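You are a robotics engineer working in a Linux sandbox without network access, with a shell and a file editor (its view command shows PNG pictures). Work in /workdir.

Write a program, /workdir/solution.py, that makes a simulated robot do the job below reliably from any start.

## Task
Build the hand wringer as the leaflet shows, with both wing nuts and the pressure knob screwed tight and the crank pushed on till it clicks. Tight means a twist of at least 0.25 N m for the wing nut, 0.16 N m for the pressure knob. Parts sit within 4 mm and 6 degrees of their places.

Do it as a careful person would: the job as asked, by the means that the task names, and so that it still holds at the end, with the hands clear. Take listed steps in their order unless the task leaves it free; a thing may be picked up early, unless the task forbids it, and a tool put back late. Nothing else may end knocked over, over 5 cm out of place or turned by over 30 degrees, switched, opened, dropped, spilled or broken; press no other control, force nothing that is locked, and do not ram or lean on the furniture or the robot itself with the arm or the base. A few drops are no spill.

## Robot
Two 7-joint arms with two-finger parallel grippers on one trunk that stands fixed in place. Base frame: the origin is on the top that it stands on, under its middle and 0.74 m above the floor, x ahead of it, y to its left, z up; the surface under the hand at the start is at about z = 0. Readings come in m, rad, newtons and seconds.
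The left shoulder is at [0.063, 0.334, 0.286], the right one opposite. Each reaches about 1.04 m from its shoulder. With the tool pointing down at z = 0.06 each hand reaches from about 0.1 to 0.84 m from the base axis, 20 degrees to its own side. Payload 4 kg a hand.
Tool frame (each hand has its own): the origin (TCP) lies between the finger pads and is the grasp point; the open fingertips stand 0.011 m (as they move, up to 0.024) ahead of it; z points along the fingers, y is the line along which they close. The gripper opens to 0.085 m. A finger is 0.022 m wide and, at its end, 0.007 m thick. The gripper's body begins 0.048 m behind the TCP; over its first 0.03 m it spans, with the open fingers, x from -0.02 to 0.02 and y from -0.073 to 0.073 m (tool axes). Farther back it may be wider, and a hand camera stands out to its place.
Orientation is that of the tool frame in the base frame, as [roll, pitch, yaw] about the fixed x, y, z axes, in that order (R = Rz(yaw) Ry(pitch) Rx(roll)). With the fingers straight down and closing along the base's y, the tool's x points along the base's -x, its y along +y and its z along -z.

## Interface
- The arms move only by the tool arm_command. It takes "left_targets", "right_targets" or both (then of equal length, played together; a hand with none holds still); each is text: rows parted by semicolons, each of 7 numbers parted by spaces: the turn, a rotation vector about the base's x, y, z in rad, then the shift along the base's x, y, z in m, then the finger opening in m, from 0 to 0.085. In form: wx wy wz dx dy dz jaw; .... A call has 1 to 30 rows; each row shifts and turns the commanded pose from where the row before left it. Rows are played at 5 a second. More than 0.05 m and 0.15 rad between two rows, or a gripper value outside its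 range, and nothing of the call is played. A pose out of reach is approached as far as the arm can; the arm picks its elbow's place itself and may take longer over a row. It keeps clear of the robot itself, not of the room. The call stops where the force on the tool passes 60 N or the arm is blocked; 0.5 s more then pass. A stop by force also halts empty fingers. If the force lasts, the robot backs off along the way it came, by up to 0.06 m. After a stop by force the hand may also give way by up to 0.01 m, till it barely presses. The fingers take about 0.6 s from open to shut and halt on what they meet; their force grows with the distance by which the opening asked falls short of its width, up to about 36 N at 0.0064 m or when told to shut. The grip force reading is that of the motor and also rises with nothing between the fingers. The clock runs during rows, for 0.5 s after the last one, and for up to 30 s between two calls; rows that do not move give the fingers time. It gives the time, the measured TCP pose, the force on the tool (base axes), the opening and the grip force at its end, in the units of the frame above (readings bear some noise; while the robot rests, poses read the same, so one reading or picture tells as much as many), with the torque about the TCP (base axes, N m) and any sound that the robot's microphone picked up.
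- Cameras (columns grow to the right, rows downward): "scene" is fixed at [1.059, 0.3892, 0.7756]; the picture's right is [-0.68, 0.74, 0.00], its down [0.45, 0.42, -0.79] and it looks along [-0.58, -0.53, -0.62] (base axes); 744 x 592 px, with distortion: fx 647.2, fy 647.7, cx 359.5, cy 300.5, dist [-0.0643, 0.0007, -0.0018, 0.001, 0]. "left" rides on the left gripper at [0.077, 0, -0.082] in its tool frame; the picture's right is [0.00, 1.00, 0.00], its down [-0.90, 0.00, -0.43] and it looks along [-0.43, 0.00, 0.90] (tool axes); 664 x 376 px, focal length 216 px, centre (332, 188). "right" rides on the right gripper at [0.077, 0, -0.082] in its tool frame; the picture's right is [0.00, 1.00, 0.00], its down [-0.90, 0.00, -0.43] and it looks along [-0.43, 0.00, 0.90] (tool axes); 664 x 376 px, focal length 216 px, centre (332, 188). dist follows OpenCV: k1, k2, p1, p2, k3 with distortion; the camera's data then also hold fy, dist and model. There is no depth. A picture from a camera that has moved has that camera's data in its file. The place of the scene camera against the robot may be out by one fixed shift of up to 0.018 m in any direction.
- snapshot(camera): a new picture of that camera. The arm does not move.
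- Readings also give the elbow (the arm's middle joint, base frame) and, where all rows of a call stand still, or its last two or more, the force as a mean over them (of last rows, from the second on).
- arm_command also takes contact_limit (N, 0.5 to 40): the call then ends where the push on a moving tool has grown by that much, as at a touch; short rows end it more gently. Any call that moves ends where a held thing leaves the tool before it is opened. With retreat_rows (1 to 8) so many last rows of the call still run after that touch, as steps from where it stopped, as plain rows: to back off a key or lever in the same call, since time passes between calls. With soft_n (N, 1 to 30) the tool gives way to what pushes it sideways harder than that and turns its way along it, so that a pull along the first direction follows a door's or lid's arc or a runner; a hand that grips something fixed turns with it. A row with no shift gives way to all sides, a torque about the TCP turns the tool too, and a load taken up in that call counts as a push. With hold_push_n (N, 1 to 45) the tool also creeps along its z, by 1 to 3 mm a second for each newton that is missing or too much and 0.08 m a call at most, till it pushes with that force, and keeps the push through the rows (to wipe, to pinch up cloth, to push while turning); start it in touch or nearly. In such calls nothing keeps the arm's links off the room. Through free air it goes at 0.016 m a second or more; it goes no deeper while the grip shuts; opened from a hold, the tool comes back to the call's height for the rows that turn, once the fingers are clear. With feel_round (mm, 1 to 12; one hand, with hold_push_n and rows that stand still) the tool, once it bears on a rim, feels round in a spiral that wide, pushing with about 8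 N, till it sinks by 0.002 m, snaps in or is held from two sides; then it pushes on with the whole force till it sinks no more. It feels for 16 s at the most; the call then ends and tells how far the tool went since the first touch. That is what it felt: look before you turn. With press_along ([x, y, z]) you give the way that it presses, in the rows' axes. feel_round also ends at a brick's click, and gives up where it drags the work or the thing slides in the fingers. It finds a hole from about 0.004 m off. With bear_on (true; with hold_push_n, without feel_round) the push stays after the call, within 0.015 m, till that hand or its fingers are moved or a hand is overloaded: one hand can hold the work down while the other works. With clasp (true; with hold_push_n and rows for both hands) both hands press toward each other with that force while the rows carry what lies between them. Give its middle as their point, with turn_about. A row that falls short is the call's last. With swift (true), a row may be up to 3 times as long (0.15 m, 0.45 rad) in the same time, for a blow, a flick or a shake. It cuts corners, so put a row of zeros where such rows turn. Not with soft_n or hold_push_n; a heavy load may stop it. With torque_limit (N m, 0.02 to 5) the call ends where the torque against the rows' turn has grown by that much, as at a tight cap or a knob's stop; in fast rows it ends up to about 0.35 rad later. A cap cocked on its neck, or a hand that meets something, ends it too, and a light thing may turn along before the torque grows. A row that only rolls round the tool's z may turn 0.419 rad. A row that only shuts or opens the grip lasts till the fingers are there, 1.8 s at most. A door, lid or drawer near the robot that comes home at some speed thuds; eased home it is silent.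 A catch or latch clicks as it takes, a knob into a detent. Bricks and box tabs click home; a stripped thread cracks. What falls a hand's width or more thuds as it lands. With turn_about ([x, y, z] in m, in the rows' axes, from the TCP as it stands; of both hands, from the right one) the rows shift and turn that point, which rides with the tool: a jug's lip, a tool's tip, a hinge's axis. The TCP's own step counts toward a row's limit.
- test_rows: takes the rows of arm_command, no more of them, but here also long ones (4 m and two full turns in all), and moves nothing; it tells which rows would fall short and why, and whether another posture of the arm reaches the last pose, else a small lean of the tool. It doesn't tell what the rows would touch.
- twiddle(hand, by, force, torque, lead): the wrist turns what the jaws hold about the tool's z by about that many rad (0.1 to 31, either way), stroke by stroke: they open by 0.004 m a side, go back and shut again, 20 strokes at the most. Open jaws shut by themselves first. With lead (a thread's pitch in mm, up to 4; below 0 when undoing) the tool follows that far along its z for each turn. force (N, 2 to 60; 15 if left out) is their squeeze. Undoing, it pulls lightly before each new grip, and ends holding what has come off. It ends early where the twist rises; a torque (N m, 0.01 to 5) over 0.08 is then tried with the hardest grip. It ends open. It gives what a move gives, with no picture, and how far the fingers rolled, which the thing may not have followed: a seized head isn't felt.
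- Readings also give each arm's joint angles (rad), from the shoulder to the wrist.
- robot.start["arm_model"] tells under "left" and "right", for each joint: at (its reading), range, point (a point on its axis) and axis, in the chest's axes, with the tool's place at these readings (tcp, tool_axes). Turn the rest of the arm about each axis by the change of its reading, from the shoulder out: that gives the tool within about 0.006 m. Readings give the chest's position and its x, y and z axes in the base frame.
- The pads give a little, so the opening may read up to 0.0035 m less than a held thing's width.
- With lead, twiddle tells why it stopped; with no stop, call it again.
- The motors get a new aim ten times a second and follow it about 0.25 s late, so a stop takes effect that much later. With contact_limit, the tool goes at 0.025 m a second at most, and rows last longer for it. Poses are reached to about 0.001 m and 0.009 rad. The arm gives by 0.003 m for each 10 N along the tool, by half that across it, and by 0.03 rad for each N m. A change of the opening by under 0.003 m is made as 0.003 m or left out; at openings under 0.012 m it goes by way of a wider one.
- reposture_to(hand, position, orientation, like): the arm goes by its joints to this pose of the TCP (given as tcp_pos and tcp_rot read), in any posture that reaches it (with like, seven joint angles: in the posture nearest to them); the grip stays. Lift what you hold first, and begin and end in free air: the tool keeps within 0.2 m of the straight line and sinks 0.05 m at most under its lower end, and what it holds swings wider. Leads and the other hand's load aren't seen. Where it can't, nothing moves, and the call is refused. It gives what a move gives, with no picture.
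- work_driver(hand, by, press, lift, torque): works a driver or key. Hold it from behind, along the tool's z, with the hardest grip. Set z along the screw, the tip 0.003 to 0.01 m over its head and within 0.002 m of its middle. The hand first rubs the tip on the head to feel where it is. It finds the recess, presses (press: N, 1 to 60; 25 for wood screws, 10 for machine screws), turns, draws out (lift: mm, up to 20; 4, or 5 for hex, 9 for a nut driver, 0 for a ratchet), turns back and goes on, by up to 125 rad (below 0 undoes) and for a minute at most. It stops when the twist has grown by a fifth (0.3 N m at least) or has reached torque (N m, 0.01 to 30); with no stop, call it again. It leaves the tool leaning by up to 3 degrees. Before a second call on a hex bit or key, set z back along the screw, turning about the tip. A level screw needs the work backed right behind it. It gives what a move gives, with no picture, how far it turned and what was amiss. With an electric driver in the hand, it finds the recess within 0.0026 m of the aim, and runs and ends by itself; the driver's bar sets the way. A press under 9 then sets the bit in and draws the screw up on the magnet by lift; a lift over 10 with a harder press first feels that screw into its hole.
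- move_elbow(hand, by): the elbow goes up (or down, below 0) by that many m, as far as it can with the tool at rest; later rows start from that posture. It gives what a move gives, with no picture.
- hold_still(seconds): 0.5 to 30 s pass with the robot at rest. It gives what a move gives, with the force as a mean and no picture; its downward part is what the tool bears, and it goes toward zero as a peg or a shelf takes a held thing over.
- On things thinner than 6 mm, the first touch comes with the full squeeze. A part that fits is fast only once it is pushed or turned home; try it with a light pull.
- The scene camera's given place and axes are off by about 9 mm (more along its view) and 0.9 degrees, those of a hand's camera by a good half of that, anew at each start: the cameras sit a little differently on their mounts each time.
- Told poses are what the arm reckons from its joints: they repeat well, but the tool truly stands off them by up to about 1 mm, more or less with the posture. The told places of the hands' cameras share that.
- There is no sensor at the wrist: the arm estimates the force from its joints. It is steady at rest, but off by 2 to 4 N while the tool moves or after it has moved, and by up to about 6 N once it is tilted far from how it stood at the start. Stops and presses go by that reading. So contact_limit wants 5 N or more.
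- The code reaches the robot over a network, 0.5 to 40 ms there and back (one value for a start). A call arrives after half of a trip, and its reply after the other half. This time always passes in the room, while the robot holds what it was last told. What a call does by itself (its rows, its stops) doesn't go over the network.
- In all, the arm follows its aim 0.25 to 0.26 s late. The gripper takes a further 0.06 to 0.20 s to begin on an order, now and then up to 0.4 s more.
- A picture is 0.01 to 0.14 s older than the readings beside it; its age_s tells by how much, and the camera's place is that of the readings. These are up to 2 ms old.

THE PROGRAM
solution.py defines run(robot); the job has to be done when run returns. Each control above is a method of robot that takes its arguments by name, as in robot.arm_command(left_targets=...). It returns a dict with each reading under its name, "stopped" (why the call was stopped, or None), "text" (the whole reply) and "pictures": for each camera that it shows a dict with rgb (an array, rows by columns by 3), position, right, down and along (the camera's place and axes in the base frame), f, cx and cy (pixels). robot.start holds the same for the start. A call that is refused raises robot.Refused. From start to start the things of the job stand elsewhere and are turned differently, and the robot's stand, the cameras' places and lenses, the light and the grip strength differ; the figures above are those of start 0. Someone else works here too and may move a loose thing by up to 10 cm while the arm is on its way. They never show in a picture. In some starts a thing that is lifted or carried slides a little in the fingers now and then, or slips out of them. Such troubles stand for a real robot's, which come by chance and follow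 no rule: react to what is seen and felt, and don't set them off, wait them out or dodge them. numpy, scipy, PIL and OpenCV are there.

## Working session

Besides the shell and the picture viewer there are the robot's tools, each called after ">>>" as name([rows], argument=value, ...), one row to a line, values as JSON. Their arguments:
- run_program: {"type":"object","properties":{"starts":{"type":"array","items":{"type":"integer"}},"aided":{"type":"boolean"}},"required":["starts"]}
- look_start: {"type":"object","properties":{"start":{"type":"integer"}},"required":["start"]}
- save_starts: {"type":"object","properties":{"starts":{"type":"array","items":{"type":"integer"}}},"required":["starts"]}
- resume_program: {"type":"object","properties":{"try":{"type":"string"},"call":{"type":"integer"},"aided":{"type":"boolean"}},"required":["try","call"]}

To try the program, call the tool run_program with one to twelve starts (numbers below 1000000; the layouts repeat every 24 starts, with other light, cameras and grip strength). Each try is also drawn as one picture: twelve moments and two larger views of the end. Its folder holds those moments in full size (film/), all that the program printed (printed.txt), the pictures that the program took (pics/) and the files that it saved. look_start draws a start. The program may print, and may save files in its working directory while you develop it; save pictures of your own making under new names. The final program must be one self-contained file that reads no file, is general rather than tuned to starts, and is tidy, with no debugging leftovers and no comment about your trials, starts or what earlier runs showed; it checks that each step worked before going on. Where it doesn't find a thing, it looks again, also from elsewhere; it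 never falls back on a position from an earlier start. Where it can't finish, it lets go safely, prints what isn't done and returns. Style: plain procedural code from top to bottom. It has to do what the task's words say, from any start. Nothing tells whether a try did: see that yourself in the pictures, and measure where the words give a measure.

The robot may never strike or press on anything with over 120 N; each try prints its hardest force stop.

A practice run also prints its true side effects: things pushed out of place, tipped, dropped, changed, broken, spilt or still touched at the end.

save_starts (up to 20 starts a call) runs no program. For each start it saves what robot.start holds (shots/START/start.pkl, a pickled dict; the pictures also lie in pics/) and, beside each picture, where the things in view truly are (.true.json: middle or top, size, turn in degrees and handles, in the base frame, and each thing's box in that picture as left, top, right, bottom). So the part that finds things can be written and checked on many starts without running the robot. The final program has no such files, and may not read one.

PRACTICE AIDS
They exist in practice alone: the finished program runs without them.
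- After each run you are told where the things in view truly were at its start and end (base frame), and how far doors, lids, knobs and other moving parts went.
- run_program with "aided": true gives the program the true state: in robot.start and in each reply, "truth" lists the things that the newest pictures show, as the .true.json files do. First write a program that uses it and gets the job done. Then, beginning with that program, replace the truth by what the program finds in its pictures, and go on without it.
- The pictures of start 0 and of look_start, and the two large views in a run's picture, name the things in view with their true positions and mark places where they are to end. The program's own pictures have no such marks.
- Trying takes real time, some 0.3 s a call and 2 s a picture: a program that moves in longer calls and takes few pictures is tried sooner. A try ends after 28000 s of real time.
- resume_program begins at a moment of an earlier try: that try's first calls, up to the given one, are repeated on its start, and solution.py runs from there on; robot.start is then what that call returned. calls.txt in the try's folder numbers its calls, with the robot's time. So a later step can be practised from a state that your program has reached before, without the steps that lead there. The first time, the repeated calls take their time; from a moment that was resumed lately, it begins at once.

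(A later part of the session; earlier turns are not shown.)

```bash
cd /workdir && cp $(ls runs/038_start162/F*.png | tail -1) v/a.png; cat src/e_plan.py
```

```text
# ---------------------------------------------------------------- choosing grips

def fan(centre, closing, width, pointing, angles, bites, cost=0.0, use="", gaps=(7, 3.5)):
    """Grips that close on centre along one line, the fingers pointing as given and turned about it by the angles.

    A bite is how far the fingertips reach past centre, a gap how far each pad stands off before it closes.
    """
    grips = []
    for degrees, bite, gap, side in itertools.product(angles, bites, gaps, (1, -1)):
        z, y = apply(turn(closing, degrees), pointing), side * closing
        place = np.array(centre) * MM + z * (bite * MM - fingertip(width * MM))
        grips.append({"at": pose(place, np.array([np.cross(y, z), y, z]).T), "width": width * MM, "use": use,
                      "opening": (width + 2 * gap) * MM, "cost": cost + 0.3 * bites.index(bite) + 0.8 * gaps.index(gap)})
    return grips


def along_fans(offsets, height, width, bite, balance=0, use=""):
    """Grips across a long part, best near its point of balance."""
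    return [grip for y in offsets for grip in fan((0, y, height), X, width, -Z, (0, -15, 15, -30, 30, -45, 45), (bite,),
                                                  abs(y - balance) / 40, use)]


def fallen_fans(y, height, closing, width, pointing, bites):
    """Grips for a long part that has fallen on its side or back, to pass it to the other hand."""
    return [grip for side in (1, -1) for grip in fan((0, side * y, height), unit(closing * (1, side, 1)), width, pointing,
                                                     (0, 30, -30), bites, 2, "carry", (7,))]


@functools.cache
def grips_of(kind):
    around = range(0, 360, 45)
    if "bearing" in kind:
        grips = [grip for x in (0, 6, -6) for grip in fan((x, 0, 13), Y, 29.6, -Z, (*around, 20, -20), (1, 5), abs(x) / 60)]
        grips += [grip for y in (9, -9) for grip in fan((0, y, 13), X, 37, -Z, around, (3,), 1.5, "carry")]
    elif "roller" in kind:
        grips = along_fans((0, 14, -14, 25, -25), 0, 40, 7, 8 * (kind == "lower roller"))
        grips += along_fans((50, -50), 0, 40, 7, use="carry") + along_fans((0, 30, -30), 0, 40, 3, use="carry")
    elif kind == "drip pan":
        grips = along_fans((14, -14, 25, -25, 55, -55), 15, 57.6, 6) + along_fans((82, -82), 15, 57.6, 6, use="carry")
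        grips += fallen_fans(45, 12, X, 57.6, Z, (2,))
    elif kind == "leaf spring":
        grips = along_fans((0, 20, -20), 17, 24, 8) + along_fans((50, -50, 75, -75), 10, 24, 7, use="carry")
        grips += fallen_fans(50, 13.7, X, 24, Z, (3, 1))
        grips += [grip for pointing in (X, -X) for grip in fallen_fans(45, 14.4, Z + 0.14 * Y, 4, pointing, (5,))]
    elif kind == "top bar":
        grips = along_fans((0, 30, -30), 6, 56, 4) + along_fans((55, -55, 80, -80), 6, 56, 4, use="carry")
        grips += fallen_fans(45, 6, X, 56, Z, (4,)) + fallen_fans(45, 6, Z, 12, X, (-10,)) + fallen_fans(45, 6, Z, 12, -X, (-10,))
    elif kind == "feed board":
        grips = along_fans((0, 50, -50, 80, -80, 105, -105), 5.3, 44, 3.5, use="carry")
        grips += [grip for y in (0, 35, -35, 65, -65)
                  for grip in fan((11, y, 5.35), Z, 10.7, -X, (0, 30, -30, 45, -45, 60, -60, 70, -70), (11,), gaps=(7,))]
    elif kind == "washer":
        grips = fan((0, 0, 1.25), Y, 22.2, -Z, (0,), (4.5,))
        grips += [grip for x in (0, 4, 7.5) for grip in fan((x, 0, 1.25), Y, 22.2, -Z, (0,), (-0.8,), 5 + x / 3, "light")]
    elif kind == "wing nut":
        grips = fan((0, 0, 6), Y, 18, -Z, (0,), (3,), use="screw") + fan((0, 0, 6), Y, 18, -Z, around[1:], (3,), 0.5)
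        grips += fan((0, 0, 16.5), X, 37.5, -Z, around, (4,), 1) + fan((0, 0, 8), X, 38, -Z, (90, -90), (2.6, 1.6, 0.6), 1)
        grips += [grip for roll in (21, -21, 159, -159)
                  for grip in fan((0, 0, 15.5), turn(Z, roll)[:3, 0], 35.5, turn(Z, roll)[:3, 1], (0,), (8.3, 7.5), 1)]
    elif kind == "pressure knob":
        grips = fan((0, 0, 42), Y, 34, -Z, (0,), (9,), use="screw")
        grips += fan((0, 0, 42), Y, 34, -Z, (*around[1:], 58, -58, 72, -72), (5,), 0.5)
        grips += fan((0, 0, 12), Y, 8, -Z, (135, -135, 120, -120), (4,), 1, "carry")
    else:
        grips = fan((0, 20.3, 0), Z, 25, X, around, (7,)) + fan((0, 22, 0), Z, 25, X, (-18, -30, 198, 210), (7,), 0.2)
        grips += fan((0, 12, 0), X, 25, -Z, (*around, -25, -65), (6,))
        grips += [grip for closing, pointing in ((Z, X), (X, Z))
                  for grip in fan((0, 40, -55), closing, 19, pointing, around, (5,), 2, "carry")]
    return [grip for grip in grips if all(clearance(hand_model(opening), grip["at"], SHAPES[kind], np.eye(4), 0.002) > room
                                          for opening, room in ((grip["width"] + 0.003, 0.0003), (grip["opening"], 0.0015)))]


def rough_grips(thing):
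    """Grips from all sides on a small part as it lies; it may turn in them, so they only serve to shift it."""
    shape, to_own = SHAPES[thing["kind"]], inv(thing["at"])
    points, grips = apply(thing["at"], shape["at"]), []
    centres = [middle_of(thing)] + [apply(thing["at"], piece.mean(0)) for piece in shape["corners"] if thing["kind"] == "crank"]
    for centre, yaw in itertools.product(centres, range(0, 180, 15)):
        axes = pose(centre) @ turn(Z, yaw)
        x, y, z = apply(inv(axes), points).T
        y, z = y[np.abs(x) < 0.013], z[np.abs(x) < 0.013]
        if shape["radius"] < 0.06 and len(y) and np.ptp(y) < 0.066:
            middle = apply(to_own @ axes, (0, (y.min() + y.max()) / 2, (z.min() + z.max()) / 2)) / MM
            grips += fan(middle, (to_own @ axes)[:3, 1], np.ptp(y) / MM, -to_own[:3, 2], (0, 20, -20, 40, -40, 60, -60),
                         (3,), np.ptp(y) / 0.03, "rough", (6, 3.5))
    return grips


@functools.cache
def likenesses(kind):
    """The turns after which a part looks the same."""
    count = {"washer": 24, "pressure knob": 12, "lower roller": 1, "crank": 1}.get(kind, 2)
    rolls = sorted(range(-150, 181, 30), key=abs) if "roller" in kind else [0]
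    return [turn(Y, roll) @ turn(Z, 360 * i / count) for roll in rolls for i in range(count)]


def place_at(T, rise=0.04, way=Z, short=0.0, use=None, others=None, on=()):
    """A place for a part: its pose, the way out of it and how far, how far short of it the part may be let go, the
    grips that may be used, other poses that will do (each with its cost), and the things to measure against."""
    return {"poses": others or [(0.0, T)], "at": T, "rise": rise, "way": way, "short": short, "use": use, "on": on}


def fits(grip, T, place, things):
    """What it costs to hold a part at T with this grip, and how far short of T the hand has to stop; None if it can't."""
    hand, opened = T @ grip["at"], hand_model(grip["opening"])
    tilt = between(hand[:3, 2], -Z)
    if tilt > 92 or lowest(hand_model(grip["width"]), hand) < 0.0003 or lowest(opened, hand) < 0.0003:
        return None
    for short in np.arange(0, place["short"] + 1e-6, 0.002):
        end = pose(short * place["way"]) @ hand
        if not is_clear(opened, end, 0.0012, things):
            continue
        path = line(end, pose(place["rise"] * place["way"]) @ hand, 0.025) + line(end, end @ shift(z=-0.06), 0.025)
        if not all(is_clear(opened, B, 0.0012, things) for B in path):
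            return None
        tight = sum(not is_clear(opened, end, margin, things) for margin in (0.003, 0.006))
        return (tilt / 40) ** 2 + 0.5 * tight + 50 * short, short
    return None


def easiest(hand, q, strain):
    """What the easiest of these postures costs in which the links have room, and its joint angles."""
    best = (np.inf, None)
    for i in strain.argsort()[:12]:
        if 0.4 * strain[i] < best[0]:
            room = link_room(hand, q[i])
            cost = 0.4 * strain[i] + 0.5 * max(0, 0.7 - q[i, 3]) + 60 * max(0, 0.025 - room)
            best = (cost, q[i]) if room > 0 and cost < best[0] else best
    return best


def stances(kind, place, things, hands=HANDS, grips=None):
    """For each hand and grip, the cheapest way to hold a part at this place: {(hand, grip's id): stance}."""
    found = {}
    for grip in grips_of(kind) if grips is None else grips:
        if place["use"] is not None and grip["use"] != place["use"]:
            continue
        turns = [np.eye(4)] if grip["use"] == "rough" else likenesses(kind)
        for (extra, base), likeness in itertools.product(place["poses"], turns):
            T = base @ likeness
            end = T @ grip["at"]
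            if end[2, 2] > 0.04:
                continue
            room = False
            for hand in hands:
                best = found.get((hand, id(grip)), {"cost": np.inf})["cost"]
                if best < extra + (between(end[:3, 2], -Z) / 40) ** 2:
                    continue
                q, strain = postures(hand, end)
                ends = (end @ shift(z=-0.06), pose(place["rise"] * place["way"]) @ end)
                if not len(q) or not all(len(postures(hand, B)[0]) for B in ends):
                    continue
                room = fits(grip, T, place, things) if room is False else room
                effort, joints = easiest(hand, q, strain) if room else (None, None)
                if joints is not None:
                    cost = extra + room[0] + effort + 1.5 * mishaps_near(hand, end)
                    if cost < best:
                        found[hand, id(grip)] = {"hand": hand, "grip": grip, "at": T, "cost": cost, "short": room[1],
                                                 "joints": joints, "place": place}
    return found


def mishaps_near(hand, T):
    """How often something has gone amiss with this hand at about this pose."""
    return sum(one == hand and angle(B, T) < 25 and distance(B, T) < 0.03 for one, B in STATE["mishaps"])


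def shun(stance):
    """Makes stances like this one dearer, so that the next attempt differs."""
    STATE["mishaps"].append((stance["hand"], stance["at"] @ stance["grip"]["at"]))


def cheapest_pair(starts, ends):
    """The cheapest grip that serves at both ends of a move, as (cost, stance at the start, stance at the end)."""
    pairs = [(starts[key]["cost"] + ends[key]["cost"] + ends[key]["grip"]["cost"] + 0.7 * (key[0] == "left"),
              starts[key], ends[key]) for key in starts if key in ends]
    return min(pairs, key=lambda pair: pair[0], default=None)


def beyond_top(points):
    """How far the points are outside of what is known of the top."""
    return (points[..., :2] @ STATE["top"][:, :2].T + STATE["top"][:, 2]).max(-1)


def on_top(points):
    """Which of the points are surely over the top, and not at the robot's feet."""
    feet = [thing["at"][:2, 3] for thing in all_of("column", "mast")]
    return (beyond_top(points) < 0) & (cdist(points[:, :2], feet).min(1) > 0.13)


def free_places(thing, lying, away=False):
    """Poses with room on the top for a part that lies as in one of these: the handiest first, or those out of the way."""
    shape, things = SHAPES[thing["kind"]], loose_things([thing])
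    spots = np.array(list(itertools.product(np.arange(0, 0.8, 0.02), np.arange(-0.9, 0.9, 0.02), [0])))
    spots = spots[on_top(spots)]
    to_frame, to_thing, *to_arms = cdist([all_of("frame")[0]["at"][:3, 3], middle_of(thing),
                                          *(STATE[hand]["shoulder"] * (1, 1, 0) for hand in HANDS)], spots)
    cost = to_thing + 1.5 * to_frame + 5 * (0.3 - np.min(to_arms, 0)).clip(0) + 10 * away * (0.35 - to_frame).clip(0)
    for other in things:
        low, high = SHAPES[other["kind"]]["points"].min(0), SHAPES[other["kind"]]["points"].max(0)
        local = apply(inv(other["at"]), spots + 0.01 * Z)
        room = np.linalg.norm(local - local.clip(low, high), axis=1) - 0.03 * (high[2] > 0.1)
        cost += 30 * (min(shape["radius"], 0.05) + 0.04 - room).clip(0)
    for _ in range(10):
        spot = spots[cost.argmin()]
        cost[np.linalg.norm(spots - spot, axis=1) < 0.07] = np.inf
        for T, yaw in itertools.product(lying, (0, 45, -45, 90, -90, 135, -135, 180)):
            T = turn(Z, yaw) @ T
            T = pose(spot - apply(T, shape["middle"]) * (1, 1, 0) - lowest(shape, T) * Z) @ T
            if on_top(apply(T, shape["points"])).all() and is_clear(shape, T, 0.015, things):
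                yield T


def grips_in(found):
    return list({id(stance["grip"]): stance["grip"] for stance in found.values()}.values())


def serves(kind, T, grips):
    """Whether one of these grips clears the top when the part lies on it as in T."""
    T = shift(z=-lowest(SHAPES[kind], T)) @ T
    return any((T @ likeness @ grip["at"])[2, 2] < -0.45 and fits(grip, T @ likeness, place_at(T), [])
               for grip, likeness in itertools.product(grips, likenesses(kind)))


def plan_stopover(thing, starts, lying, grips, ends=None, passed=False, away=False):
    """A move to a free place on the top, where the part lies in one of these ways and can be taken with one of these
    grips, and brought to one of the ends if there are any; on the way it may be passed to the other hand."""
    kind, things, found, tries = thing["kind"], loose_things([thing]), [], 0
    takers = sorted({other_hand(hand) for hand, _ in starts})
    for T in free_places(thing, [T for T in lying if not grips or serves(kind, T, grips)], away) if starts else ():
        place = place_at(T, short=0.004)
        here = stances(kind, place, things, takers, grips) if passed else stances(kind, place, things, HANDS, grips_in(starts))
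        move = plan_handover(thing, starts, here) if passed else cheapest_pair(starts, here)
        then = move and (stances(kind, place, things, HANDS, grips) if grips else here)
        after = then and cheapest_pair(then, ends or then)
        if after:
            found.append((move[0] + after[0], *move[1:]))
        tries += passed and bool(here)
        if len(found) > (0 if passed else 3) or tries > 5:
            break
    return min(found, key=lambda move: move[0], default=None)


def meeting(thing, first, give, last, take):
    """The easiest pose in the air at which two hands hold a part with these grips, and their postures; or None."""
    options, things = [], loose_things([thing])
    bodies = [(hand_model(first["grip"]["opening"]), give), (hand_model(last["grip"]["opening"]), take),
              (SHAPES[thing["kind"]], np.eye(4))]
    for down, x, y, yaw in itertools.product((give[:3, 2], unit(give[:3, 2] + take[:3, 2] + 0.01 * give[:3, 0])),
                                             (0.3, 0.4, 0.5), (-0.15, 0, 0.15), range(0, 360, 30)):
        T = shift(x, y, 0.26) @ turn(Z, yaw) @ turn_onto(down, -Z)
        ways = [postures(stance["hand"], T @ grip @ shift(z=-back))
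                for back in (0, 0.075) for stance, grip in ((first, give), (last, take))]
        if all(len(q) for q, _ in ways):
            options.append((sum(strain.min() for _, strain in ways) + 25 * max(0, beyond_top(T[:3, 3]) + 0.1), T,
                            *(q[strain.argmin()] for q, strain in ways[:2])))
    for _, T, a, b in sorted(options, key=lambda option: option[0]):
        if (link_room(first["hand"], a, b) > 0 and link_room(last["hand"], b, a) > 0
                and all(is_clear(shape, T @ offset, 0.04, things) for shape, offset in bodies)):
            return T, a, b
    return None


def plan_handover(thing, starts, ends):
    """A move on which one hand takes a part from the other: (cost, first stance, giving, taking, last stance)."""
    options = [(first["cost"] + first["grip"]["cost"] + last["cost"] + last["grip"]["cost"], first, last, likeness)
               for first, last in itertools.product(starts.values(), ends.values()) if first["hand"] != last["hand"]
               for likeness in likenesses(thing["kind"])[:14]]
    meetings, room = 0, min(0.012, SHAPES[thing["kind"]]["radius"] / 5)
    for cost, first, last, likeness in sorted(options, key=lambda option: option[0]):
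        give, take = likeness @ first["grip"]["at"], last["grip"]["at"]
        giver, taker = hand_model(first["grip"]["opening"]), hand_model(last["grip"]["opening"])
        if distance(give, take) < 0.045 or distance(give @ shift(z=-0.12), take @ shift(z=-0.12)) < 0.15 or any(
                clearance(giver, give @ shift(z=-a), taker, take @ shift(z=-b), room) < room
                for a, b in ((0, 0), (0, 0.03), (0, 0.07), (0.03, 0), (0.07, 0))):
            continue
        found, meetings = meeting(thing, first, give, last, take), meetings + 1
        if found:
            T, a, b = found
            return cost, first, {**first, "at": T @ likeness, "joints": a}, {**last, "at": T, "joints": b}, last
        if meetings > 30:
            break
    return None


def place_of(thing):
    return thing.get("place") or place_at(thing["at"])


def moves(thing, starts, ends):
    """Plans for a part's next move, the most direct first; None stands for each that can't be made."""
    kind = thing["kind"]
    if starts and ends:
        least = min(stance["cost"] for stance in ends.values())
        handy = {key: stance for key, stance in ends.items() if stance["cost"] < least + 5}
        yield cheapest_pair(starts, handy)
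        if kind == "feed board" or "roller" in kind:
            yield plan_handover(thing, starts, handy)
        rests = [resting(kind, down, (0, 0, 0), 0) for down, _ in RESTS[kind]]
        onward = [T for T in rests if serves(kind, T, grips_in(handy))]
        rests = [T for T in rests if serves(kind, T, grips_in(starts))]
        yield plan_stopover(thing, starts, rests, grips_in(handy), handy)
        yield cheapest_pair(starts, ends)
        if kind == "wing nut" and thing["at"][2, 2] < 0.5:
            # Let go on the rim of its foot, a fallen nut tips upright; one on its head is first laid on its side.
            for tilt in (33, 120)[:1 + (thing["at"][2, 2] < -0.8)]:
                yield plan_stopover(thing, starts, [turn(turn(Z, roll)[:3, 0], tilt) for roll in (0, 21, -21)], [])
        bridges = [grip for grip in grips_of(kind) if any(serves(kind, T, [grip]) for T in onward)]
        yield bridges and plan_stopover(thing, starts, rests, bridges)
        yield plan_handover(thing, starts, handy)
        yield plan_stopover(thing, starts, onward, bridges, passed=True)
    yield plan_stopover(thing, starts, [thing["at"]], [], away=not ends)
    rough = stances(kind, place_of(thing), loose_things([thing]), HANDS, rough_grips(thing))
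    yield plan_stopover(thing, rough, [thing["at"]], [], away=not ends)


def plan_move(thing, goal):
    """The stances of a part's next move, toward its goal or else out of the way; None if there is no such move."""
    kind, things = thing["kind"], loose_things([thing])
    ends = stances(kind, goal, things) if goal else {}
    if goal and not ends:
        return None
    starts = stances(kind, place_of(thing), things)
    log("plan", kind, len(starts), len(ends))  # DEV
    return next((move[1:] for move in moves(thing, starts, ends) if move), None)


def presses(thing):
    """Poses at which the shut fingers bear on a part from above, the most upright first."""
    shape, fingers = SHAPES[thing["kind"]], hand_model(0)
    top = apply(thing["at"], shape["points"])[:, 2].max()
    along = (0, 0.04, -0.04, 0.08, -0.08)[:5 if shape["radius"] > 0.06 else 1]
    for tilt, aside, y, roll, heading in itertools.product((0, 20, 35, 50), (0, 0.006), along, (0, 90, 180), range(0, 360, 20)):
        spot = apply(thing["at"], shape["middle"] + y * Y) * (1, 1, 0) + top * Z
        edge = (0.007 if roll == 90 else 0.011) * np.sign(tilt)
        end = pose(spot) @ turn(Z, heading) @ shift(x=aside) @ turn(Y, tilt) @ shift(-edge, 0, fingertip(0)) @ turn(Z, roll) @ DOWN
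        for sink in np.arange(0, top, 0.001) if tilt or not roll else ():
            if clearance(fingers, shift(z=-sink) @ end, shape, thing["at"], 0.002) < 0.0005:
                yield shift(z=-sink) @ end
                break


def plan_drag(thing):
    """A way to draw a part out of a corner under the shut fingers: (hand, pose, posture, offset); or None."""
    kind, shape, things, T = thing["kind"], SHAPES[thing["kind"]], loose_things([thing]), thing["at"]
    ends = [far * turn(Z, heading)[:3, 0] for far in (0.03, 0.06, 0.09) for heading in range(0, 360, 20)]
    ends = [offset for offset in ends if beyond_top(middle_of(thing) + offset) < max(0, beyond_top(middle_of(thing)))
            and all(is_clear(shape, B, -0.001, things) for B in line(T, pose(offset) @ T, 0.005))]
    ends.sort(key=lambda offset: 0.1 * np.linalg.norm(offset)
              - min(clearance(shape, pose(offset) @ T, *model, 0.03) for model in models(things)))
    ends = list(itertools.islice((offset for offset in ends if stances(kind, place_at(pose(offset) @ T), things)), 4))
    for start, offset in ((start, offset) for start in presses(thing) for offset in ends) if ends else ():
        way = [start @ shift(z=-0.06), start, pose(offset) @ start, pose(offset + 0.03 * Z) @ start]
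        if all(lowest(hand_model(0), B) > 0.0015 and is_clear(hand_model(0), B, 0.002, things)
               for A, C in zip(way, way[1:]) for B in line(A, C, 0.012)[::-1]):
            for hand in HANDS[::-1]:
                joints = [easiest(hand, *postures(hand, B))[1] for B in way]
                if all(q is not None for q in joints) and not mishaps_near(hand, start):
                    return hand, start, joints[1], offset
    return None


STEPS = [("drip pan", 0), ("lower bearing", -1), ("lower bearing", 1), ("lower roller", 0), ("upper roller", 0),
         ("upper bearing", -1), ("upper bearing", 1), ("leaf spring", 0), ("top bar", 0), ("washer", -1), ("washer", 1),
         ("wing nut", -1), ("wing nut", 1), ("pressure knob", 0), ("feed board", 0), ("crank", 0)]
# Each kind's seat in the frame (x, y, z), the height from which it goes down, and how far it may slide by itself.
SEATS = {"drip pan": (0, 0, 15.1, 173, 0), "lower bearing": (0, 112.1, 55.6, 173, 40), "lower roller": (0, 0, 77.3, 182, 0),
         "upper roller": (0, 0, 117.2, 182, 0), "upper bearing": (0, 112.1, 111.8, 173, 24),
         "leaf spring": (0, 0, 137.8, 173, 0), "top bar": (0, 0, 164.7, 201, 0), "washer": (-19, 112, 176.7, 202, 8),
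         "wing nut": (-19, 112, 179.2, 202, 0), "pressure knob": (0, 0, 161, 193, 0), "feed board": (56, 0, 80.7, 104, 0),
         "crank": None}
# How far above its seat a nut or knob may first meet its thread, and the twist up to which it is turned.
THREADS = {"wing nut": (0.0105, 0.55), "pressure knob": (0.012, 0.45)}


def goal_of(kind, side):
    """The place of a part in the wringer."""
    frame = all_of("frame")[0]
    if kind == "crank":
        roller = all_of("lower roller")[0]
        T = pose(apply(roller["at"], (0, 0.148, 0)), frame["at"][:3, :3])
        return place_at(T, 0.025, T[:3, 1], use="", on=[frame, roller],
                        others=[(0.5 * bool(a) + abs(a) / 90, T @ turn(Y, a)) for a in (0, 30, -30, 45, -45, 65, -65, 90, -90)])
    x, y, z, top, short = np.array(SEATS[kind]) * MM
    T = frame["at"] @ shift(x * (side or 1), y * side, z)
    use = "screw" if kind in ("wing nut", "pressure knob") else ""
    on = [frame] + [bar for bar in all_of("top bar") if bar.get("fitted")]
    if kind == "pressure knob":
        T = T @ pose(apply(inv(frame["at"]), on[1]["at"][:3, 3]) * (1, 1, 0))
    return place_at(T, top - z, short=short, use=use, on=on)
```

View /workdir/v/a.png

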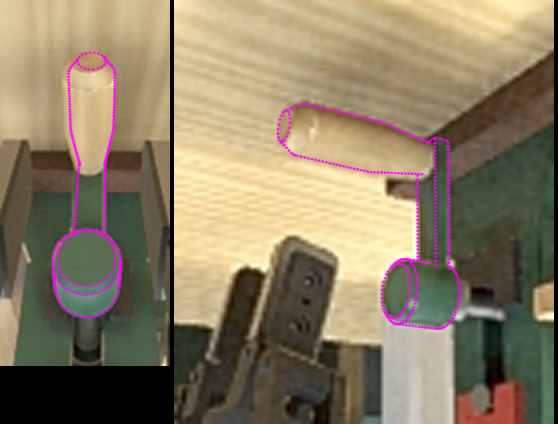

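```bash
cd /workdir && cat src/d_tumble.py; awk '/CHECKPOINT 2 /{f=1} f' runs/038_start160/log.txt | grep  "^picture\|^located\|tumbled" | cut -c1-100 | awk '/^picture/{printf "%s ", $2; next} {print}'; cat t46.py
```

```text
# ---------------------------------------------------------------- finding a part that lies anyhow

def expected_view(picture, things):
    """The depth and the colour that each pixel would have if there were only the hands, these things and the top."""
    size = picture["rgb"].shape[:2]
    rays = np.dstack([*np.indices(size)[::-1], np.ones(size)]) @ np.linalg.inv(picture["lens"]).T
    depths, colours = np.full(size, 9, np.float32), np.full(size, "wood", "U8")
    for shape, T in picture["hands"] + models(things):
        C = inv(T) @ camera(picture)
        for faces, corners, colour in zip(shape["planes"], shape["corners"], shape["colours"]):
            covered, points = np.zeros(size, np.uint8), apply(inv(C), corners)
            if points[:, 2].max() > 0.01:
                fill(covered, pixels(picture, points), 1)
            where = np.nonzero(covered)
            rate = rays[where] @ (faces[:, :3] @ C[:3, :3]).T
            depth = np.where(rate < 0, (faces[:, :3] @ C[:3, 3] + faces[:, 3]) / -rate.clip(None, -1e-9), 0).max(1)
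            nearer = depth < depths[where]
            where = where[0][nearer], where[1][nearer]
            depths[where], colours[where] = depth[nearer], colour
    return depths, colours


def evidence(kind, picture, things):
    """For each pixel, the depth of what is known there, and how much its tone speaks for each piece of a part."""
    depths, colours = expected_view(picture, things)
    odds = colour_odds(picture["tones"])
    theirs = sum(odds[colour] * (cv2.dilate(np.float32(colours == colour), np.ones((3, 3)))
                                 + 0.1 * (colour not in SHAPES[kind]["colours"])) for colour in odds)
    ours = np.array([odds[colour] for colour in SHAPES[kind]["colours"]])
    gains = (ours - theirs) / (ours + theirs + 1) * (colours != "paper")
    return depths, np.pad((gains + gains.max(0))[:, 1:-1, 1:-1] / 2, ((0, 0), (1, 1), (1, 1)))


def gains_at(picture, depths, gains, points, pieces):
    """The evidence at points, given in the camera's frame, for these pieces; it is nil where they would be hidden."""
    spots = np.rint(pixels(picture, points)).astype(int)
    index = np.ravel_multi_index((spots[..., 1], spots[..., 0]), depths.shape, "clip")
    return gains.take(index + pieces * depths.size) * (points[..., 2] < depths.take(index) + 0.002)


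@functools.cache
def skin(kind):
    """Points spread evenly over a part's surface, about its middle; their outward directions and their pieces; many
    directions, and which of the points show from each of them."""
    shape, chance = SHAPES[kind], np.random.default_rng(0)
    hulls = [ConvexHull(corners) for corners in shape["corners"]]
    triangles = np.vstack([hull.points[hull.simplices] for hull in hulls])
    areas = np.linalg.norm(np.cross(*(triangles[:, k] - triangles[:, 0] for k in (1, 2))), axis=1)
    picks = chance.choice(len(areas), 3000, p=areas / areas.sum())
    points = np.einsum("nk,nkj->nj", chance.dirichlet((1, 1, 1), len(picks)), triangles[picks])
    normals = np.vstack([hull.equations[:, :3] for hull in hulls])[picks]
    pieces = np.repeat(np.arange(len(hulls)), [len(hull.simplices) for hull in hulls])[picks]
    gaps, kept = np.array([depth_in(shape, point[None], 0.1) for point in points + 0.0002 * normals]) * 1e6, []
    for _ in range(240):
        kept.append(gaps.argmax())
        gaps = np.minimum(gaps, np.linalg.norm(points - points[kept[-1]], axis=1))
    sides = unit(chance.normal(size=(600, 3)))
    shows = np.array([~hidden(shape, points[kept], shape["middle"] + 0.4 * side) for side in sides])
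    return points[kept] - shape["middle"], normals[kept], pieces[kept], sides, shows


def covered(kind, views, turns, middles, count=240):
    """The evidence that a part would cover at each of these poses, and how much of it would show."""
    points, normals, pieces, sides, shows = skin(kind)
    gained, shown = 0, 0
    for picture, C, depths, gains in views:
        axes, places = (C[:3, :3] @ turns.as_matrix()).transpose(0, 2, 1), apply(C, middles)
        local = points[:count] @ axes + places[:, None]
        area = (-np.einsum("ijk,ijk->ij", local, normals[:count] @ axes)).clip(0) / local[..., 2].clip(0.1) ** 3
        area *= shows[(np.einsum("ijk,ik->ij", axes, places) @ sides.T).argmin(1), :count]
        gain = gains_at(picture, depths, gains, local, pieces[:count])
        gained, shown = gained + np.mean(area * gain, 1), shown + np.mean(area * (gain != 0), 1)
    return gained, shown


def likely_poses(kind, views, middle, reach):
    """A few different poses within reach of middle at which a part covers the most evidence, the best first."""
    shape, points, chance = SHAPES[kind], skin(kind)[0], np.random.default_rng(0)
    levers = np.linalg.norm(np.cross(points[:, None], np.eye(3)), axis=2).max(0)
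    spots = chance.uniform((-reach, -reach, 0), (reach, reach, 0.22), (int(4e6 * reach), 3)) + middle * (1, 1, 0)
    outside = beyond_top(spots)
    spots = spots[outside < max(0.15, outside.min() + 0.1)]
    merits = np.max([sum(gains_at(picture, depths, gains, apply(C, spots), piece) for picture, C, depths, gains in views)
                     for piece in np.unique(shape["colours"], return_index=True)[1]], 0)
    turns = Rotation.from_quat(chance.normal(size=(12000, 4)))
    middles = chance.choice(spots[merits >= merits.max() - 0.5 * abs(merits.max())], len(turns))
    middles -= turns.apply(chance.choice(points, len(turns)))
    for count, step in zip(np.geomspace(800, 60, 30).astype(int), np.geomspace(0.008, 0.0007, 30)):
        scores = covered(kind, views, turns, middles, min(24000 // count, 240))[0].reshape(8, -1)
        best = scores.argmax(0) * scores.shape[1] + np.arange(scores.shape[1])
        best = np.tile(best[scores.max(0).argsort()[::-1][:count]], 8)
        noise = chance.normal(0, step, (len(best), 6)) * (np.arange(len(best)) >= count)[:, None]
        turns, middles = turns[best] * Rotation.from_rotvec(noise[:, 3:] / levers), middles[best] + 0.6 * noise[:, :3]
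    poses = []
    for place, axes in zip(middles[:count], turns.as_matrix()):
        T = pose(place, axes) @ pose(-shape["middle"])
        if len(poses) < 8 and all(np.abs(apply(T - other @ likeness, shape["box"])).max() > 0.006
                                  for other in poses for likeness in likenesses(kind)):
            poses.append(T)
    return poses + [T @ about(shape["middle"] + points.mean(0), turn(axis, 180)) for T in poses[:2] for axis in (X, Y, Z)]


def way_out(thing):
    """The place of a part that lies among other things, with a straight way on which it comes free of them."""
    shape, things, axes = SHAPES[thing["kind"]], loose_things([thing]), all_of("frame")[0]["at"][:3, :3]
    for way in unit(np.array([Z, Z + X, Z - X, Z + Y, Z - Y, Z + 4 * X, Z - 4 * X]) @ axes.T):
        for rise in np.arange(0.01, 0.2, 0.01):
            T = pose(rise * way) @ thing["at"]
            if not is_clear(shape, T, -0.002, things):
                break
            if rise > 0.035 and is_clear(shape, T, 0.008, things):
                return place_at(thing["at"], rise, way)
    return place_at(thing["at"])


def locate(thing, pictures, reach):
    """Seeks a part within reach of where it was, lying flat or on or against other things; tells whether it was found."""
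    kind, shape, things, before = thing["kind"], SHAPES[thing["kind"]], loose_things([thing]), dict(thing)
    flat = refind(thing, pictures, reach)
    if not pictures or flat and thing["score"] > 0.95 * min(thing["usual"], 1.8):
        return flat
    views = [(picture, inv(camera(picture)), *evidence(kind, picture, things)) for picture in pictures]
    spread = np.array([0.003] * 3 + [min(0.003 / shape["radius"], 0.15)] * 3)
    fits = [fit_pose(kind, thing["at"], pictures, things, spread / 20, (2, 1.5))] if flat else []
    fits += [fit_pose(kind, T, pictures, things, spread, (4, 3, 2, 2, 1.5))
             for T in [thing["at"], *thing.get("bound for", []), *likely_poses(kind, views, middle_of(before), reach)]]
    poses, merits = (np.array(values) for values in zip(*fits))
    gained, shown = covered(kind, views, Rotation.from_matrix(poses[:, :3, :3]), poses[:, :3] @ np.r_[shape["middle"], 1])
    cover = gained / (shown[gained.argmax()] + 1e-9) * (kind != "feed board")
    merits += np.where(merits > 0.48, cover.clip(0.12), cover)
    merits += 0.06 * (poses[:, 2, 2] * before["at"][2, 2] - 1) * (shape["radius"] > 0.06 and "roller" not in kind)
    merits -= [0.15 * (lowest(shape, T) < -0.003 or not is_clear(shape, T, -0.003, things)
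                       or lowest(shape, T) > 0.005 and is_clear(shape, T, 0.005, things)) for T in poses]
    merits[0] += 0.12 * (flat and lowest(shape, poses[0]) < 0.012)
    for i in merits.argsort()[::-1][:5]: log("    tumbled", i, apply(poses[i], shape["middle"]), poses[i][2, :3], "%.0f" % heading_of(poses[i][:3, 0]), "share %.2f cover %.2f merit %.2f" % (fits[i][1], cover[i], merits[i]))  # DEV
    log("located", kind, "flat", flat, "best", merits.argmax(), "%.2f" % merits.max(), "first %.2f" % merits[0])  # DEV
    if merits.max() < (0.35 if kind == "feed board" else 0.6) or flat and merits.argmax() == 0:
        return flat
    thing.update(at=poses[merits.argmax()], lost=False)
    if kind in ("feed board", "washer") and thing["at"][2, 2] < 0:
        thing["at"] = thing["at"] @ about(shape["middle"], turn(Y, 180))
    thing["place"] = way_out(thing)
    return True
30 31 32 33 34 35 36 37     tumbled 2 [ 0.416 -0.163  0.229] [ 0.011 -0.843 -0.538] 140 share 0.20 cover 0.48 merit 0.53
    tumbled 4 [ 0.426 -0.166  0.233] [-0.923  0.054  0.382] -12 share 0.21 cover 0.47 merit 0.53
    tumbled 5 [ 0.43  -0.168  0.234] [-0.148 -0.293 -0.945] -112 share 0.21 cover 0.45 merit 0.51
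    tumbled 11 [ 0.417 -0.161  0.231] [-0.003 -0.839  0.544] -39 share 0.18 cover 0.46 merit 0.49
    tumbled 12 [ 0.415 -0.164  0.228] [ 0.     0.834 -0.552] -40 share 0.18 cover 0.46 merit 0.48
located lower bearing flat False best 2 0.53 first -1.87
38 39 40 41     tumbled 12 [ 0.063 -0.002  0.087] [ 0.182 -0.845  0.502] 63 share 0.35 cover 0.44 merit 0.64
    tumbled 2 [ 0.063 -0.002  0.088] [-0.189  0.844  0.502] -118 share 0.33 cover 0.44 merit 0.62
    tumbled 3 [ 0.058 -0.008  0.083] [0.648 0.32  0.691] -69 share 0.26 cover 0.51 merit 0.61
    tumbled 4 [ 0.062 -0.005  0.088] [-0.299  0.828  0.474] -98 share 0.31 cover 0.45 merit 0.61
    tumbled 7 [ 0.059 -0.013  0.086] [ 0.162 -0.851  0.5  ] 59 share 0.34 cover 0.41 merit 0.60
located lower bearing flat False best 12 0.64 first -1.66
42 43 44     tumbled 7 [0.052 0.    0.08 ] [-0.022 -0.769  0.639] 90 share 0.52 cover 0.38 merit 0.75
    tumbled 3 [ 0.053 -0.002  0.083] [-0.047  0.023 -0.999] 93 share 0.36 cover 0.50 merit 0.71
    tumbled 5 [0.052 0.004 0.081] [ 0.221 -0.035 -0.975] 92 share 0.35 cover 0.44 merit 0.63
    tumbled 4 [0.052 0.009 0.082] [ 0.126 -0.046 -0.991] 94 share 0.36 cover 0.42 merit 0.63
    tumbled 15 [ 0.053 -0.002  0.083] [ 0.064 -0.046 -0.997] -86 share 0.36 cover 0.40 merit 0.62
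located lower bearing flat False best 7 0.75 first 0.19
45 46 47 48     tumbled 9 [-0.042 -0.009  0.164] [ 0.966 -0.077  0.245] 131 share 0.24 cover 0.46 merit 0.70
    tumbled 14 [-0.036 -0.007  0.171] [0.941 0.083 0.329] -108 share 0.18 cover 0.48 merit 0.67
    tumbled 4 [-0.038 -0.008  0.169] [ 0.844 -0.046 -0.535] -89 share 0.16 cover 0.48 merit 0.64
    tumbled 3 [-0.039 -0.013  0.168] [-0.924  0.136 -0.357] 62 share 0.17 cover 0.46 merit 0.64
    tumbled 6 [-0.042 -0.012  0.175] [-0.845  0.441 -0.303] 91 share 0.21 cover 0.41 merit 0.62
located lower bearing flat False best 9 0.70 first 0.36
    tumbled 15 [ 0.044 -0.062  0.113] [-0.444  0.018 -0.896] 24 share 0.30 cover 0.73 merit 0.88
    tumbled 2 [ 0.035 -0.06   0.112] [ 0.851  0.158 -0.5  ] 89 share 0.35 cover 0.67 merit 0.86
    tumbled 12 [ 0.035 -0.06   0.112] [-0.844 -0.158 -0.513] -91 share 0.34 cover 0.65 merit 0.84
    tumbled 10 [ 0.033 -0.063  0.115] [ 0.815 -0.164  0.556] 86 share 0.37 cover 0.60 merit 0.82
    tumbled 13 [ 0.045 -0.06   0.116] [0.455 0.145 0.879] -157 share 0.23 cover 0.73 merit 0.81
located lower bearing flat False best 15 0.88 first 0.19
49 50 51 from dev import *
ims=[]
for a in sys.argv[1:]:
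    run,n,kind=a.split(':');kind=kind.replace('_',' ')
    p=at_picture(run,[int(n)])[0]
    d=pickle.load(open(glob.glob(f'runs/{run}*/P%03d.pkl'%int(n))[0],'rb'))
    t=[t for t in all_of(kind) if not t.get('fitted')][0]
    print(a,middle_of(t),'frame',apply(inv(all_of('frame')[0]['at']),middle_of(t)))
    u=pixels(p,apply(inv(camera(p)),middle_of(t))).clip((110,80),(554,296)).astype(int)
    ims.append(draw(p,[(kind,t['at'])],s=2,roi=(u[0]-110,u[1]-80,220,160),gain=1.1))
while len(ims)%3:ims.append(ims[0]*0)
cv2.imwrite('v/a.png',np.vstack([np.hstack(ims[i:i+3]) for i in range(0,len(ims),3)]))
```

```bash
cd /workdir && cat src/d_survey.py
```

```text
# ---------------------------------------------------------------- looking about

def view_pose(target, far, heading, slant):
    """The tool's pose at which the camera sees target from so far, so many degrees off the upright."""
    return (pose(target) @ turn(Z, heading) @ turn(Y, -slant) @ shift(z=far) @ turn(Y, 13.5) @ DOWN
            @ pose(-CAMERA[:3, 3]))


def can_stand(hand, T):
    """The posture for T if the hand has room there, else None."""
    joints = posture(hand, T, reading(hand, "joint angles"))
    free = joints is not None and T[0, 3] > 0.04 and room_now(hand, joints) > 0
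    return joints if free and way_clear(hand, [T], 0.025, STATE["floor"] + 0.01) else None


def look_from(hand, poses):
    """Takes a picture from the first of these poses that the hand can get to; gives a list of one picture or none."""
    for T in poses:
        joints = can_stand(hand, T)
        if joints is not None and travel(hand, T, joints, detours=False):
            return [take_picture(hand)]
    return []


def look_down(hand, target, far, headings, slant=13.5):
    """Takes a picture of a place, from as nearly above it as the arm allows."""
    toward = unit((STATE[hand]["shoulder"] - target) * (1, 1, 0))
    return look_from(hand, [view_pose(target + step * toward, far, heading, slant)
                            for step in (0, 0.04, -0.04, 0.08, -0.08, 0.12, 0.18, 0.24, 0.32) for heading in headings])


def heading_of(direction):
    return np.degrees(np.arctan2(direction[1], direction[0]))


def find_frame():
    """Seeks the wringer's frame in front of the robot; gives its rough pose and the pictures taken."""
    pictures = []
    for x, y in ((0.35, -0.38), (0.35, -0.2), (0.55, -0.3), (0.35, -0.6), (0.35, 0), (0.2, -0.4)):
        pictures += look_down("right", np.array([x, y, 0]), 0.44, (90, 120, 60))
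        if len(pictures) < 2:
            continue
        found = []
        for T in sweep("frame", pictures, (0.4, -0.25), 0.45, [], 2):
            middle = apply(T, SHAPES["frame"]["middle"])
            poses = [about(middle, turn(Z, half + yaw)) @ T for half in (0, 180) for yaw in (-4, -2, 0, 2, 4)]
            found += match("frame", poses, pictures, [], 0.04)
        score, T = max(found, key=lambda pair: pair[0])
        log("frame", score, T[:3, 3], heading_of(T[:3, 0]))  # DEV
        if score > 0.6:
            return T, pictures
    raise RuntimeError("the wringer's frame wasn't found")


def set_datum(hand, offset, pictures):
    """Shifts all that an arm reckons by an offset, so that both arms agree on where the frame stands."""
    arm = STATE[hand]
    arm.update(datum=offset, bias=arm["bias"] + offset, aim=pose(offset) @ arm["aim"])
    for picture in pictures:
        if picture["hand"] == hand:
            picture["tool"] = pose(offset) @ picture["tool"]


def survey():
    """Finds the frame, calibrates both hand cameras on it and takes pictures of the whole top."""
    park("left")
    rough, pictures = find_frame()
    frame = {"kind": "frame", "at": rough}
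    STATE["things"].append(frame)
    front = heading_of(rough[:3, 0])
    for hand, side in (("right", -1), ("left", 1)):
        views = []
        for heading, slant in ((0, 0), (90, 25), (180, 10), (270, 25)):
            heading = front + 90 - side * heading + 180 * (side > 0)
            views += look_down(hand, apply(rough, (0.012, 0, 0.05)), 0.34, (heading, heading + 20, heading - 20), slant)
        found, share = calibrate(hand, views, frame["at"])
        if share < 0.45:
            raise RuntimeError(f"the {hand} camera couldn't be calibrated")
        if hand == "right":
            frame["at"] = shift(z=-found[2, 3]) @ found
        pictures += views
        set_datum(hand, (frame["at"] - found)[:3, 3], pictures)
        for x, y in ((0.18, 0.1), (0.16, 0.3), (0.08, 0.48), (-0.05, 0.27)):
            heading = front + 90 * side
            pictures += look_down(hand, apply(rough, (x, side * y, 0)), 0.4, (heading, heading + 30, heading - 30))
        park(hand)
    return pictures


def look_closer(frame, far):
    """Takes pictures of the top round the frame, piece by piece."""
    pictures = []
    for hand, side in (("right", -1), ("left", 1)):
        for y, x in itertools.product(np.arange(0.05, 0.6, 0.6 * far), np.arange(-0.06, 0.3, 0.55 * far)):
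            heading = heading_of(frame[:3, 0]) + 90 * side
            pictures += look_down(hand, apply(frame, (x, side * y, 0)), far, (heading, heading + 60, heading - 60))
        park(hand)
    return pictures


def middle_of(thing):
    return apply(thing["at"], SHAPES[thing["kind"]]["middle"])


def all_of(*kinds):
    return [thing for thing in STATE["things"] if thing["kind"] in kinds]


def screens(*but):
    """The things that hide parts rather than bear them."""
    return [thing for thing in loose_things(but) if thing["kind"] not in ("feed board", "rack", "roller rest")]


def best_views(pictures, kind, T, blockers, count=3):
    """The pictures that show a thing at T most fully and most closely."""
    shape = SHAPES[kind]
    points = apply(T, shape["at"][::len(shape["at"]) // 25])
    merits = []
    for picture in pictures:
        C = camera(picture)
        local = apply(inv(C), points)
        spots = pixels(picture, local)
        shown = (local[:, 2] > 0.03) & np.all((spots > 6) & (spots < np.subtract(picture["rgb"].shape[1::-1], 7)), 1)
        for other, B in picture["hands"] + models(blockers):
            shown &= ~hidden(other, apply(inv(B), points), apply(inv(B), C[:3, 3]))
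        offset = C[:3, 3] - points.mean(0)
        merits.append(shown.mean() ** 3 * abs(offset[2]) / np.linalg.norm(offset) ** 2.5)
    return [pictures[i] for i in np.argsort(merits)[::-1][:count] if merits[i] > 0.15 * max(merits)]


def floors_under(kind, place):
    """The heights at which a thing over this place may rest."""
    floors = [0.0, FLOORS.get(kind, 0.0)]
    for thing in loose_things():
        if kind in SEATS and thing["kind"] not in (kind, "leaflet") and SHAPES[thing["kind"]]["radius"] > 0.06:
            spot = apply(inv(thing["at"]), place)[:2]
            floors += [high[2] + thing["at"][2, 3] for low, high in SHAPES[thing["kind"]]["bounds"]
                       if np.all(spot > low[:2] - 0.008) and np.all(spot < high[:2] + 0.008)]
    return [floor for i, floor in enumerate(floors)
            if floor < 0.03 and all(abs(floor - other) > 0.0045 for other in floors[:i])]


def examine(kind, rough, pictures, blockers):
    """Tries the ways in which a thing may lie near a rough pose; gives the best as a thing with its score."""
    shape = SHAPES[kind]
    middle = apply(rough, shape["middle"])
    views = best_views(pictures, kind, rough, blockers)
    if not views:
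        return {"kind": kind, "at": rough, "score": 0.0}
    if shape["radius"] < 0.06:
        poses = [T for floor in floors_under(kind, middle) for T in rest_poses(kind, middle, floor, 16)]
    else:
        poses = [shift(z=floor - lowest(shape, rough)) @ about(middle, turn(Z, half + yaw)) @ rough
                 for floor in floors_under(kind, middle) for half in (0, 180) for yaw in (-4, -2, 0, 2, 4)]
    starts = []
    for _, T in match(kind, poses, views, blockers, 0.012):
        if len(starts) < 4 and all(angle(T, other) > 20 or distance(T, other) > 0.004 for other in starts):
            starts.append(T)
    return max((judge(kind, T, views, blockers) for T in starts + [rough]), key=lambda thing: thing["score"])


def judge(kind, start, views, blockers):
    """Fits a pose to the pictures and scores it by colours, outline and edges."""
    shape = SHAPES[kind]
    tip, sink = (0.04, 0.001) if shape["radius"] < 0.06 else (0.002, 0.0004)
    T, share = fit_pose(kind, start, views, blockers, (0.004, 0.004, sink, tip, tip, 0.15), (3, 2, 2, 1.5))
    afloat = max(0.0, abs(lowest(shape, T) - lowest(shape, start)) - 0.002)
    score = match(kind, [T], views, blockers, 0)[0][0] + share - 50 * afloat
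    log("    judge", kind, apply(T, SHAPES[kind]["middle"]), T[2, :3], "%.0f" % heading_of(T[:3, 0]), "score %.2f share %.2f" % (score, share))  # DEV
    return {"kind": kind, "at": T, "score": score}


def overlap(a, b):
    """Whether two findings claim the same piece of the top."""
    return (np.linalg.norm((middle_of(a) - middle_of(b))[:2]) < 0.014
            or clearance(SHAPES[a["kind"]], a["at"], SHAPES[b["kind"]], b["at"], 0.001) < -0.005)


def print_map(picture):
    """Above 0 where the picture shows printed paper, below 0 where it doesn't, and 0 where a hand is in the way."""
    free = open_view(picture, [])
    paper = cv2.blur(colour_shares(picture["tones"], {"paper"})["paper"] * free, (5, 5))
    paper = cv2.morphologyEx(paper, cv2.MORPH_CLOSE, np.ones((45, 45)))
    ink = free * (cv2.morphologyEx(picture["tones"][..., 2], cv2.MORPH_BLACKHAT, np.ones((21, 21))) > 0.4)
    return np.pad((np.minimum(2 * paper, 15 * cv2.blur(ink, (61, 61))).clip(0, 1) - 0.5) * free, 1)


def find_leaflet(pictures, frame):
    """Finds the leaflet on its stand: roughly by its print, then by its outline and edges."""
    shape = SHAPES["leaflet"]
    sheet = [(-0.15 * up, y, 0.26 * up) for up in np.linspace(0.05, 0.95, 7) for y in np.linspace(-0.21, 0.21, 22)]
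    views = [(picture, print_map(picture)) for picture in pictures]

    def most_printed(poses):
        points, merits = np.array([apply(T, sheet) for T in poses]), 0
        for picture, printed in views:
            spots = pixels(picture, apply(inv(camera(picture)), points)) + 1
            spots = spots.clip(0, np.subtract(printed.shape[::-1], 1)).astype(int)
            merits = merits + printed[spots[..., 1], spots[..., 0]].sum(1)
        return poses[merits.argmax()]

    def best_fit(poses):
        return max((fit_pose("leaflet", T, pictures, [frame], (0.02, 0.02, 1e-4, 1e-4, 1e-4, 0.05), (12, 8, 5, 3, 2))
                    for T in poses), key=lambda pair: pair[1])

    T = most_printed([frame["at"] @ shift(x, y) for x, y in itertools.product(np.arange(-0.7, 0.7, 0.03), repeat=2)])
    T = best_fit(about(apply(T, shape["middle"]), turn(Z, 180 * (T[:3, 0] @ frame["at"][:3, 0] < 0))) @ T
                 for T in sweep("leaflet", pictures, apply(T, shape["middle"]), 0.2, [frame], 5))[0]
    T = most_printed([T @ shift(y=slide) for slide in np.arange(-0.2, 0.2, 0.005)])
    T, share = best_fit(T @ shift(y=slide) for slide in (-0.03, -0.015, 0, 0.015, 0.03))
    return {"kind": "leaflet", "at": T, "score": share}


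def find_rack(pictures, blockers):
    """Finds the rack under the two washers."""
    first, second = (middle_of(washer) for washer in all_of("washer"))
    found = []
    for a, b in ((first, second), (second, first)):
        T = pose((a + b) * (0.5, 0.5, 0)) @ turn(Z, heading_of(b - a) - 90) @ shift(y=0.03515)
        views = best_views(pictures, "rack", T, blockers, 4)
        found += [judge("rack", T, views, blockers)] if views else []
    return max(found, key=lambda thing: thing["score"])


COUNTS = ({"top bar": 1, "lower roller": 1, "upper roller": 1, "leaf spring": 1, "drip pan": 1, "feed board": 1},
          {"lower bearing": 2, "upper bearing": 2, "washer": 2, "wing nut": 2, "pressure knob": 1, "crank": 1})


def take_stock(pictures, least):
    """Finds the parts that aren't known yet in the pictures, the long ones first, if they score at least so much."""
    frame = all_of("frame")[0]
    for counts in COUNTS:
        blockers = screens()
        found = []
        for kind, count in counts.items():
            if len(all_of(kind)) < count:
                places = sweep(kind, pictures, apply(frame["at"], (0.05, 0, 0)), 0.66, blockers, count + 2)
                found += [examine(kind, T, pictures, blockers) for T in places]
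        for thing in sorted(found, key=lambda thing: -thing["score"]):
            log("  found", thing["kind"], middle_of(thing), "%.2f" % thing["score"])  # DEV
            if (len(all_of(thing["kind"])) < counts[thing["kind"]] and thing["score"] > least
                    and not any(overlap(thing, other) for other in STATE["things"])):
                STATE["things"].append({**thing, "usual": thing["score"]})


def outline_top():
    """Notes how far the top is known to go: it bears the middles of all things."""
    STATE["top"] = ConvexHull([middle_of(thing)[:2] for thing in STATE["things"]]).equations


def map_the_top():
    """Finds the frame, the leaflet, every part and what the parts lie on."""
    pictures = survey()
    frame = all_of("frame")[0]
    STATE["things"].append(find_leaflet([p for p in pictures if p["hand"] == "right"], frame))
    STATE["floor"] = 0.05
    for least, far in ((1.15, 0.3), (1, 0.24), (0.8, None)):
        take_stock(pictures, least)
        missing = [kind for counts in COUNTS for kind, count in counts.items() if len(all_of(kind)) < count]
        if not missing:
            break
        log("TROUBLE missing", missing)  # DEV
        if not far:
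            raise RuntimeError("not found: " + ", ".join(missing))
        pictures += look_closer(frame["at"], far)
    STATE["things"].append(find_rack(pictures, all_of("frame", "leaflet")))
    lower, upper = (thing["at"] for thing in all_of("lower roller") + all_of("upper roller"))
    STATE["things"].append({"kind": "roller rest",
                            "at": pose((lower + upper)[:3, 3] * (0.5, 0.5, 0)) @ turn(Z, heading_of(lower[:3, 0]))})
    outline_top()


def level(thing):
    """Takes the noise out of the pose of a thing that lies flat."""
    kind, middle = thing["kind"], middle_of(thing)
    for (down, _), likeness in itertools.product(RESTS[kind], likenesses(kind)[:2]):
        now = (thing["at"] @ likeness)[:3, :3] @ down
        if between(now, -Z) < (8 if kind == "washer" else 3):
            thing["at"] = about(middle, turn_onto(now, -Z)) @ thing["at"]
            break
    if kind == "washer":
        thing["at"] = shift(z=max(0, -lowest(SHAPES[kind], thing["at"]))) @ thing["at"]


def refind(thing, pictures, reach, doubt=0.7):
    """Seeks a thing within reach of where it was, asking for this share of its usual score; tells whether it was found."""
    kind, blockers = thing["kind"], screens(thing)
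    places = [thing["at"]] if lowest(SHAPES[kind], thing["at"]) < 0.03 else []
    for T in sweep(kind, pictures, middle_of(thing), reach, blockers, 2) if pictures else ():
        if not places or np.linalg.norm((apply(T, SHAPES[kind]["middle"]) - middle_of(thing))[:2]) > 0.008:
            places.append(T)
    found = [examine(kind, T, pictures, blockers) for T in places]
    found = [one for one in found if one["score"] > doubt * min(thing["usual"], 1.8)
             and not any(overlap(one, other) for other in blockers)]
    if found:
        best = max(found, key=lambda one: one["score"] - np.linalg.norm(middle_of(one) - middle_of(thing)))
        log("refound", kind, "%.2f" % best["score"], "moved", (middle_of(best) - middle_of(thing)) / MM, "%.1f" % angle(best["at"], thing["at"]), "low %.1f" % (lowest(SHAPES[kind], best["at"]) / MM))  # DEV
        thing.update(best, lost=False, place=None)
        level(thing)
    return bool(found)


def follow(board, pictures):
    """Notes where the rack or the roller rest stands now: a falling part may have pushed it."""
    kind, blockers = board["kind"], screens(board)
    views = best_views(pictures, kind, board["at"], blockers)
    if views:
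        poses = [about(middle_of(board), turn(Z, yaw)) @ board["at"] for yaw in range(-30, 31, 3)]
        starts = [board["at"]] + [T for _, T in match(kind, poses, views, blockers, 0.07)[:4]]
        found = [judge(kind, T, views, blockers) for T in starts]
        best = max(found, key=lambda one: one["score"] + 0.15 * (one is found[0]))
        log("followed", kind, "%.2f %.2f" % (found[0]["score"], best["score"]), "moved", (middle_of(best) - middle_of(board)) / MM, "%.1f" % angle(best["at"], board["at"]))  # DEV
        if best["score"] > (1.5 if kind == "rack" else 1.15):
            board.update(best)
```

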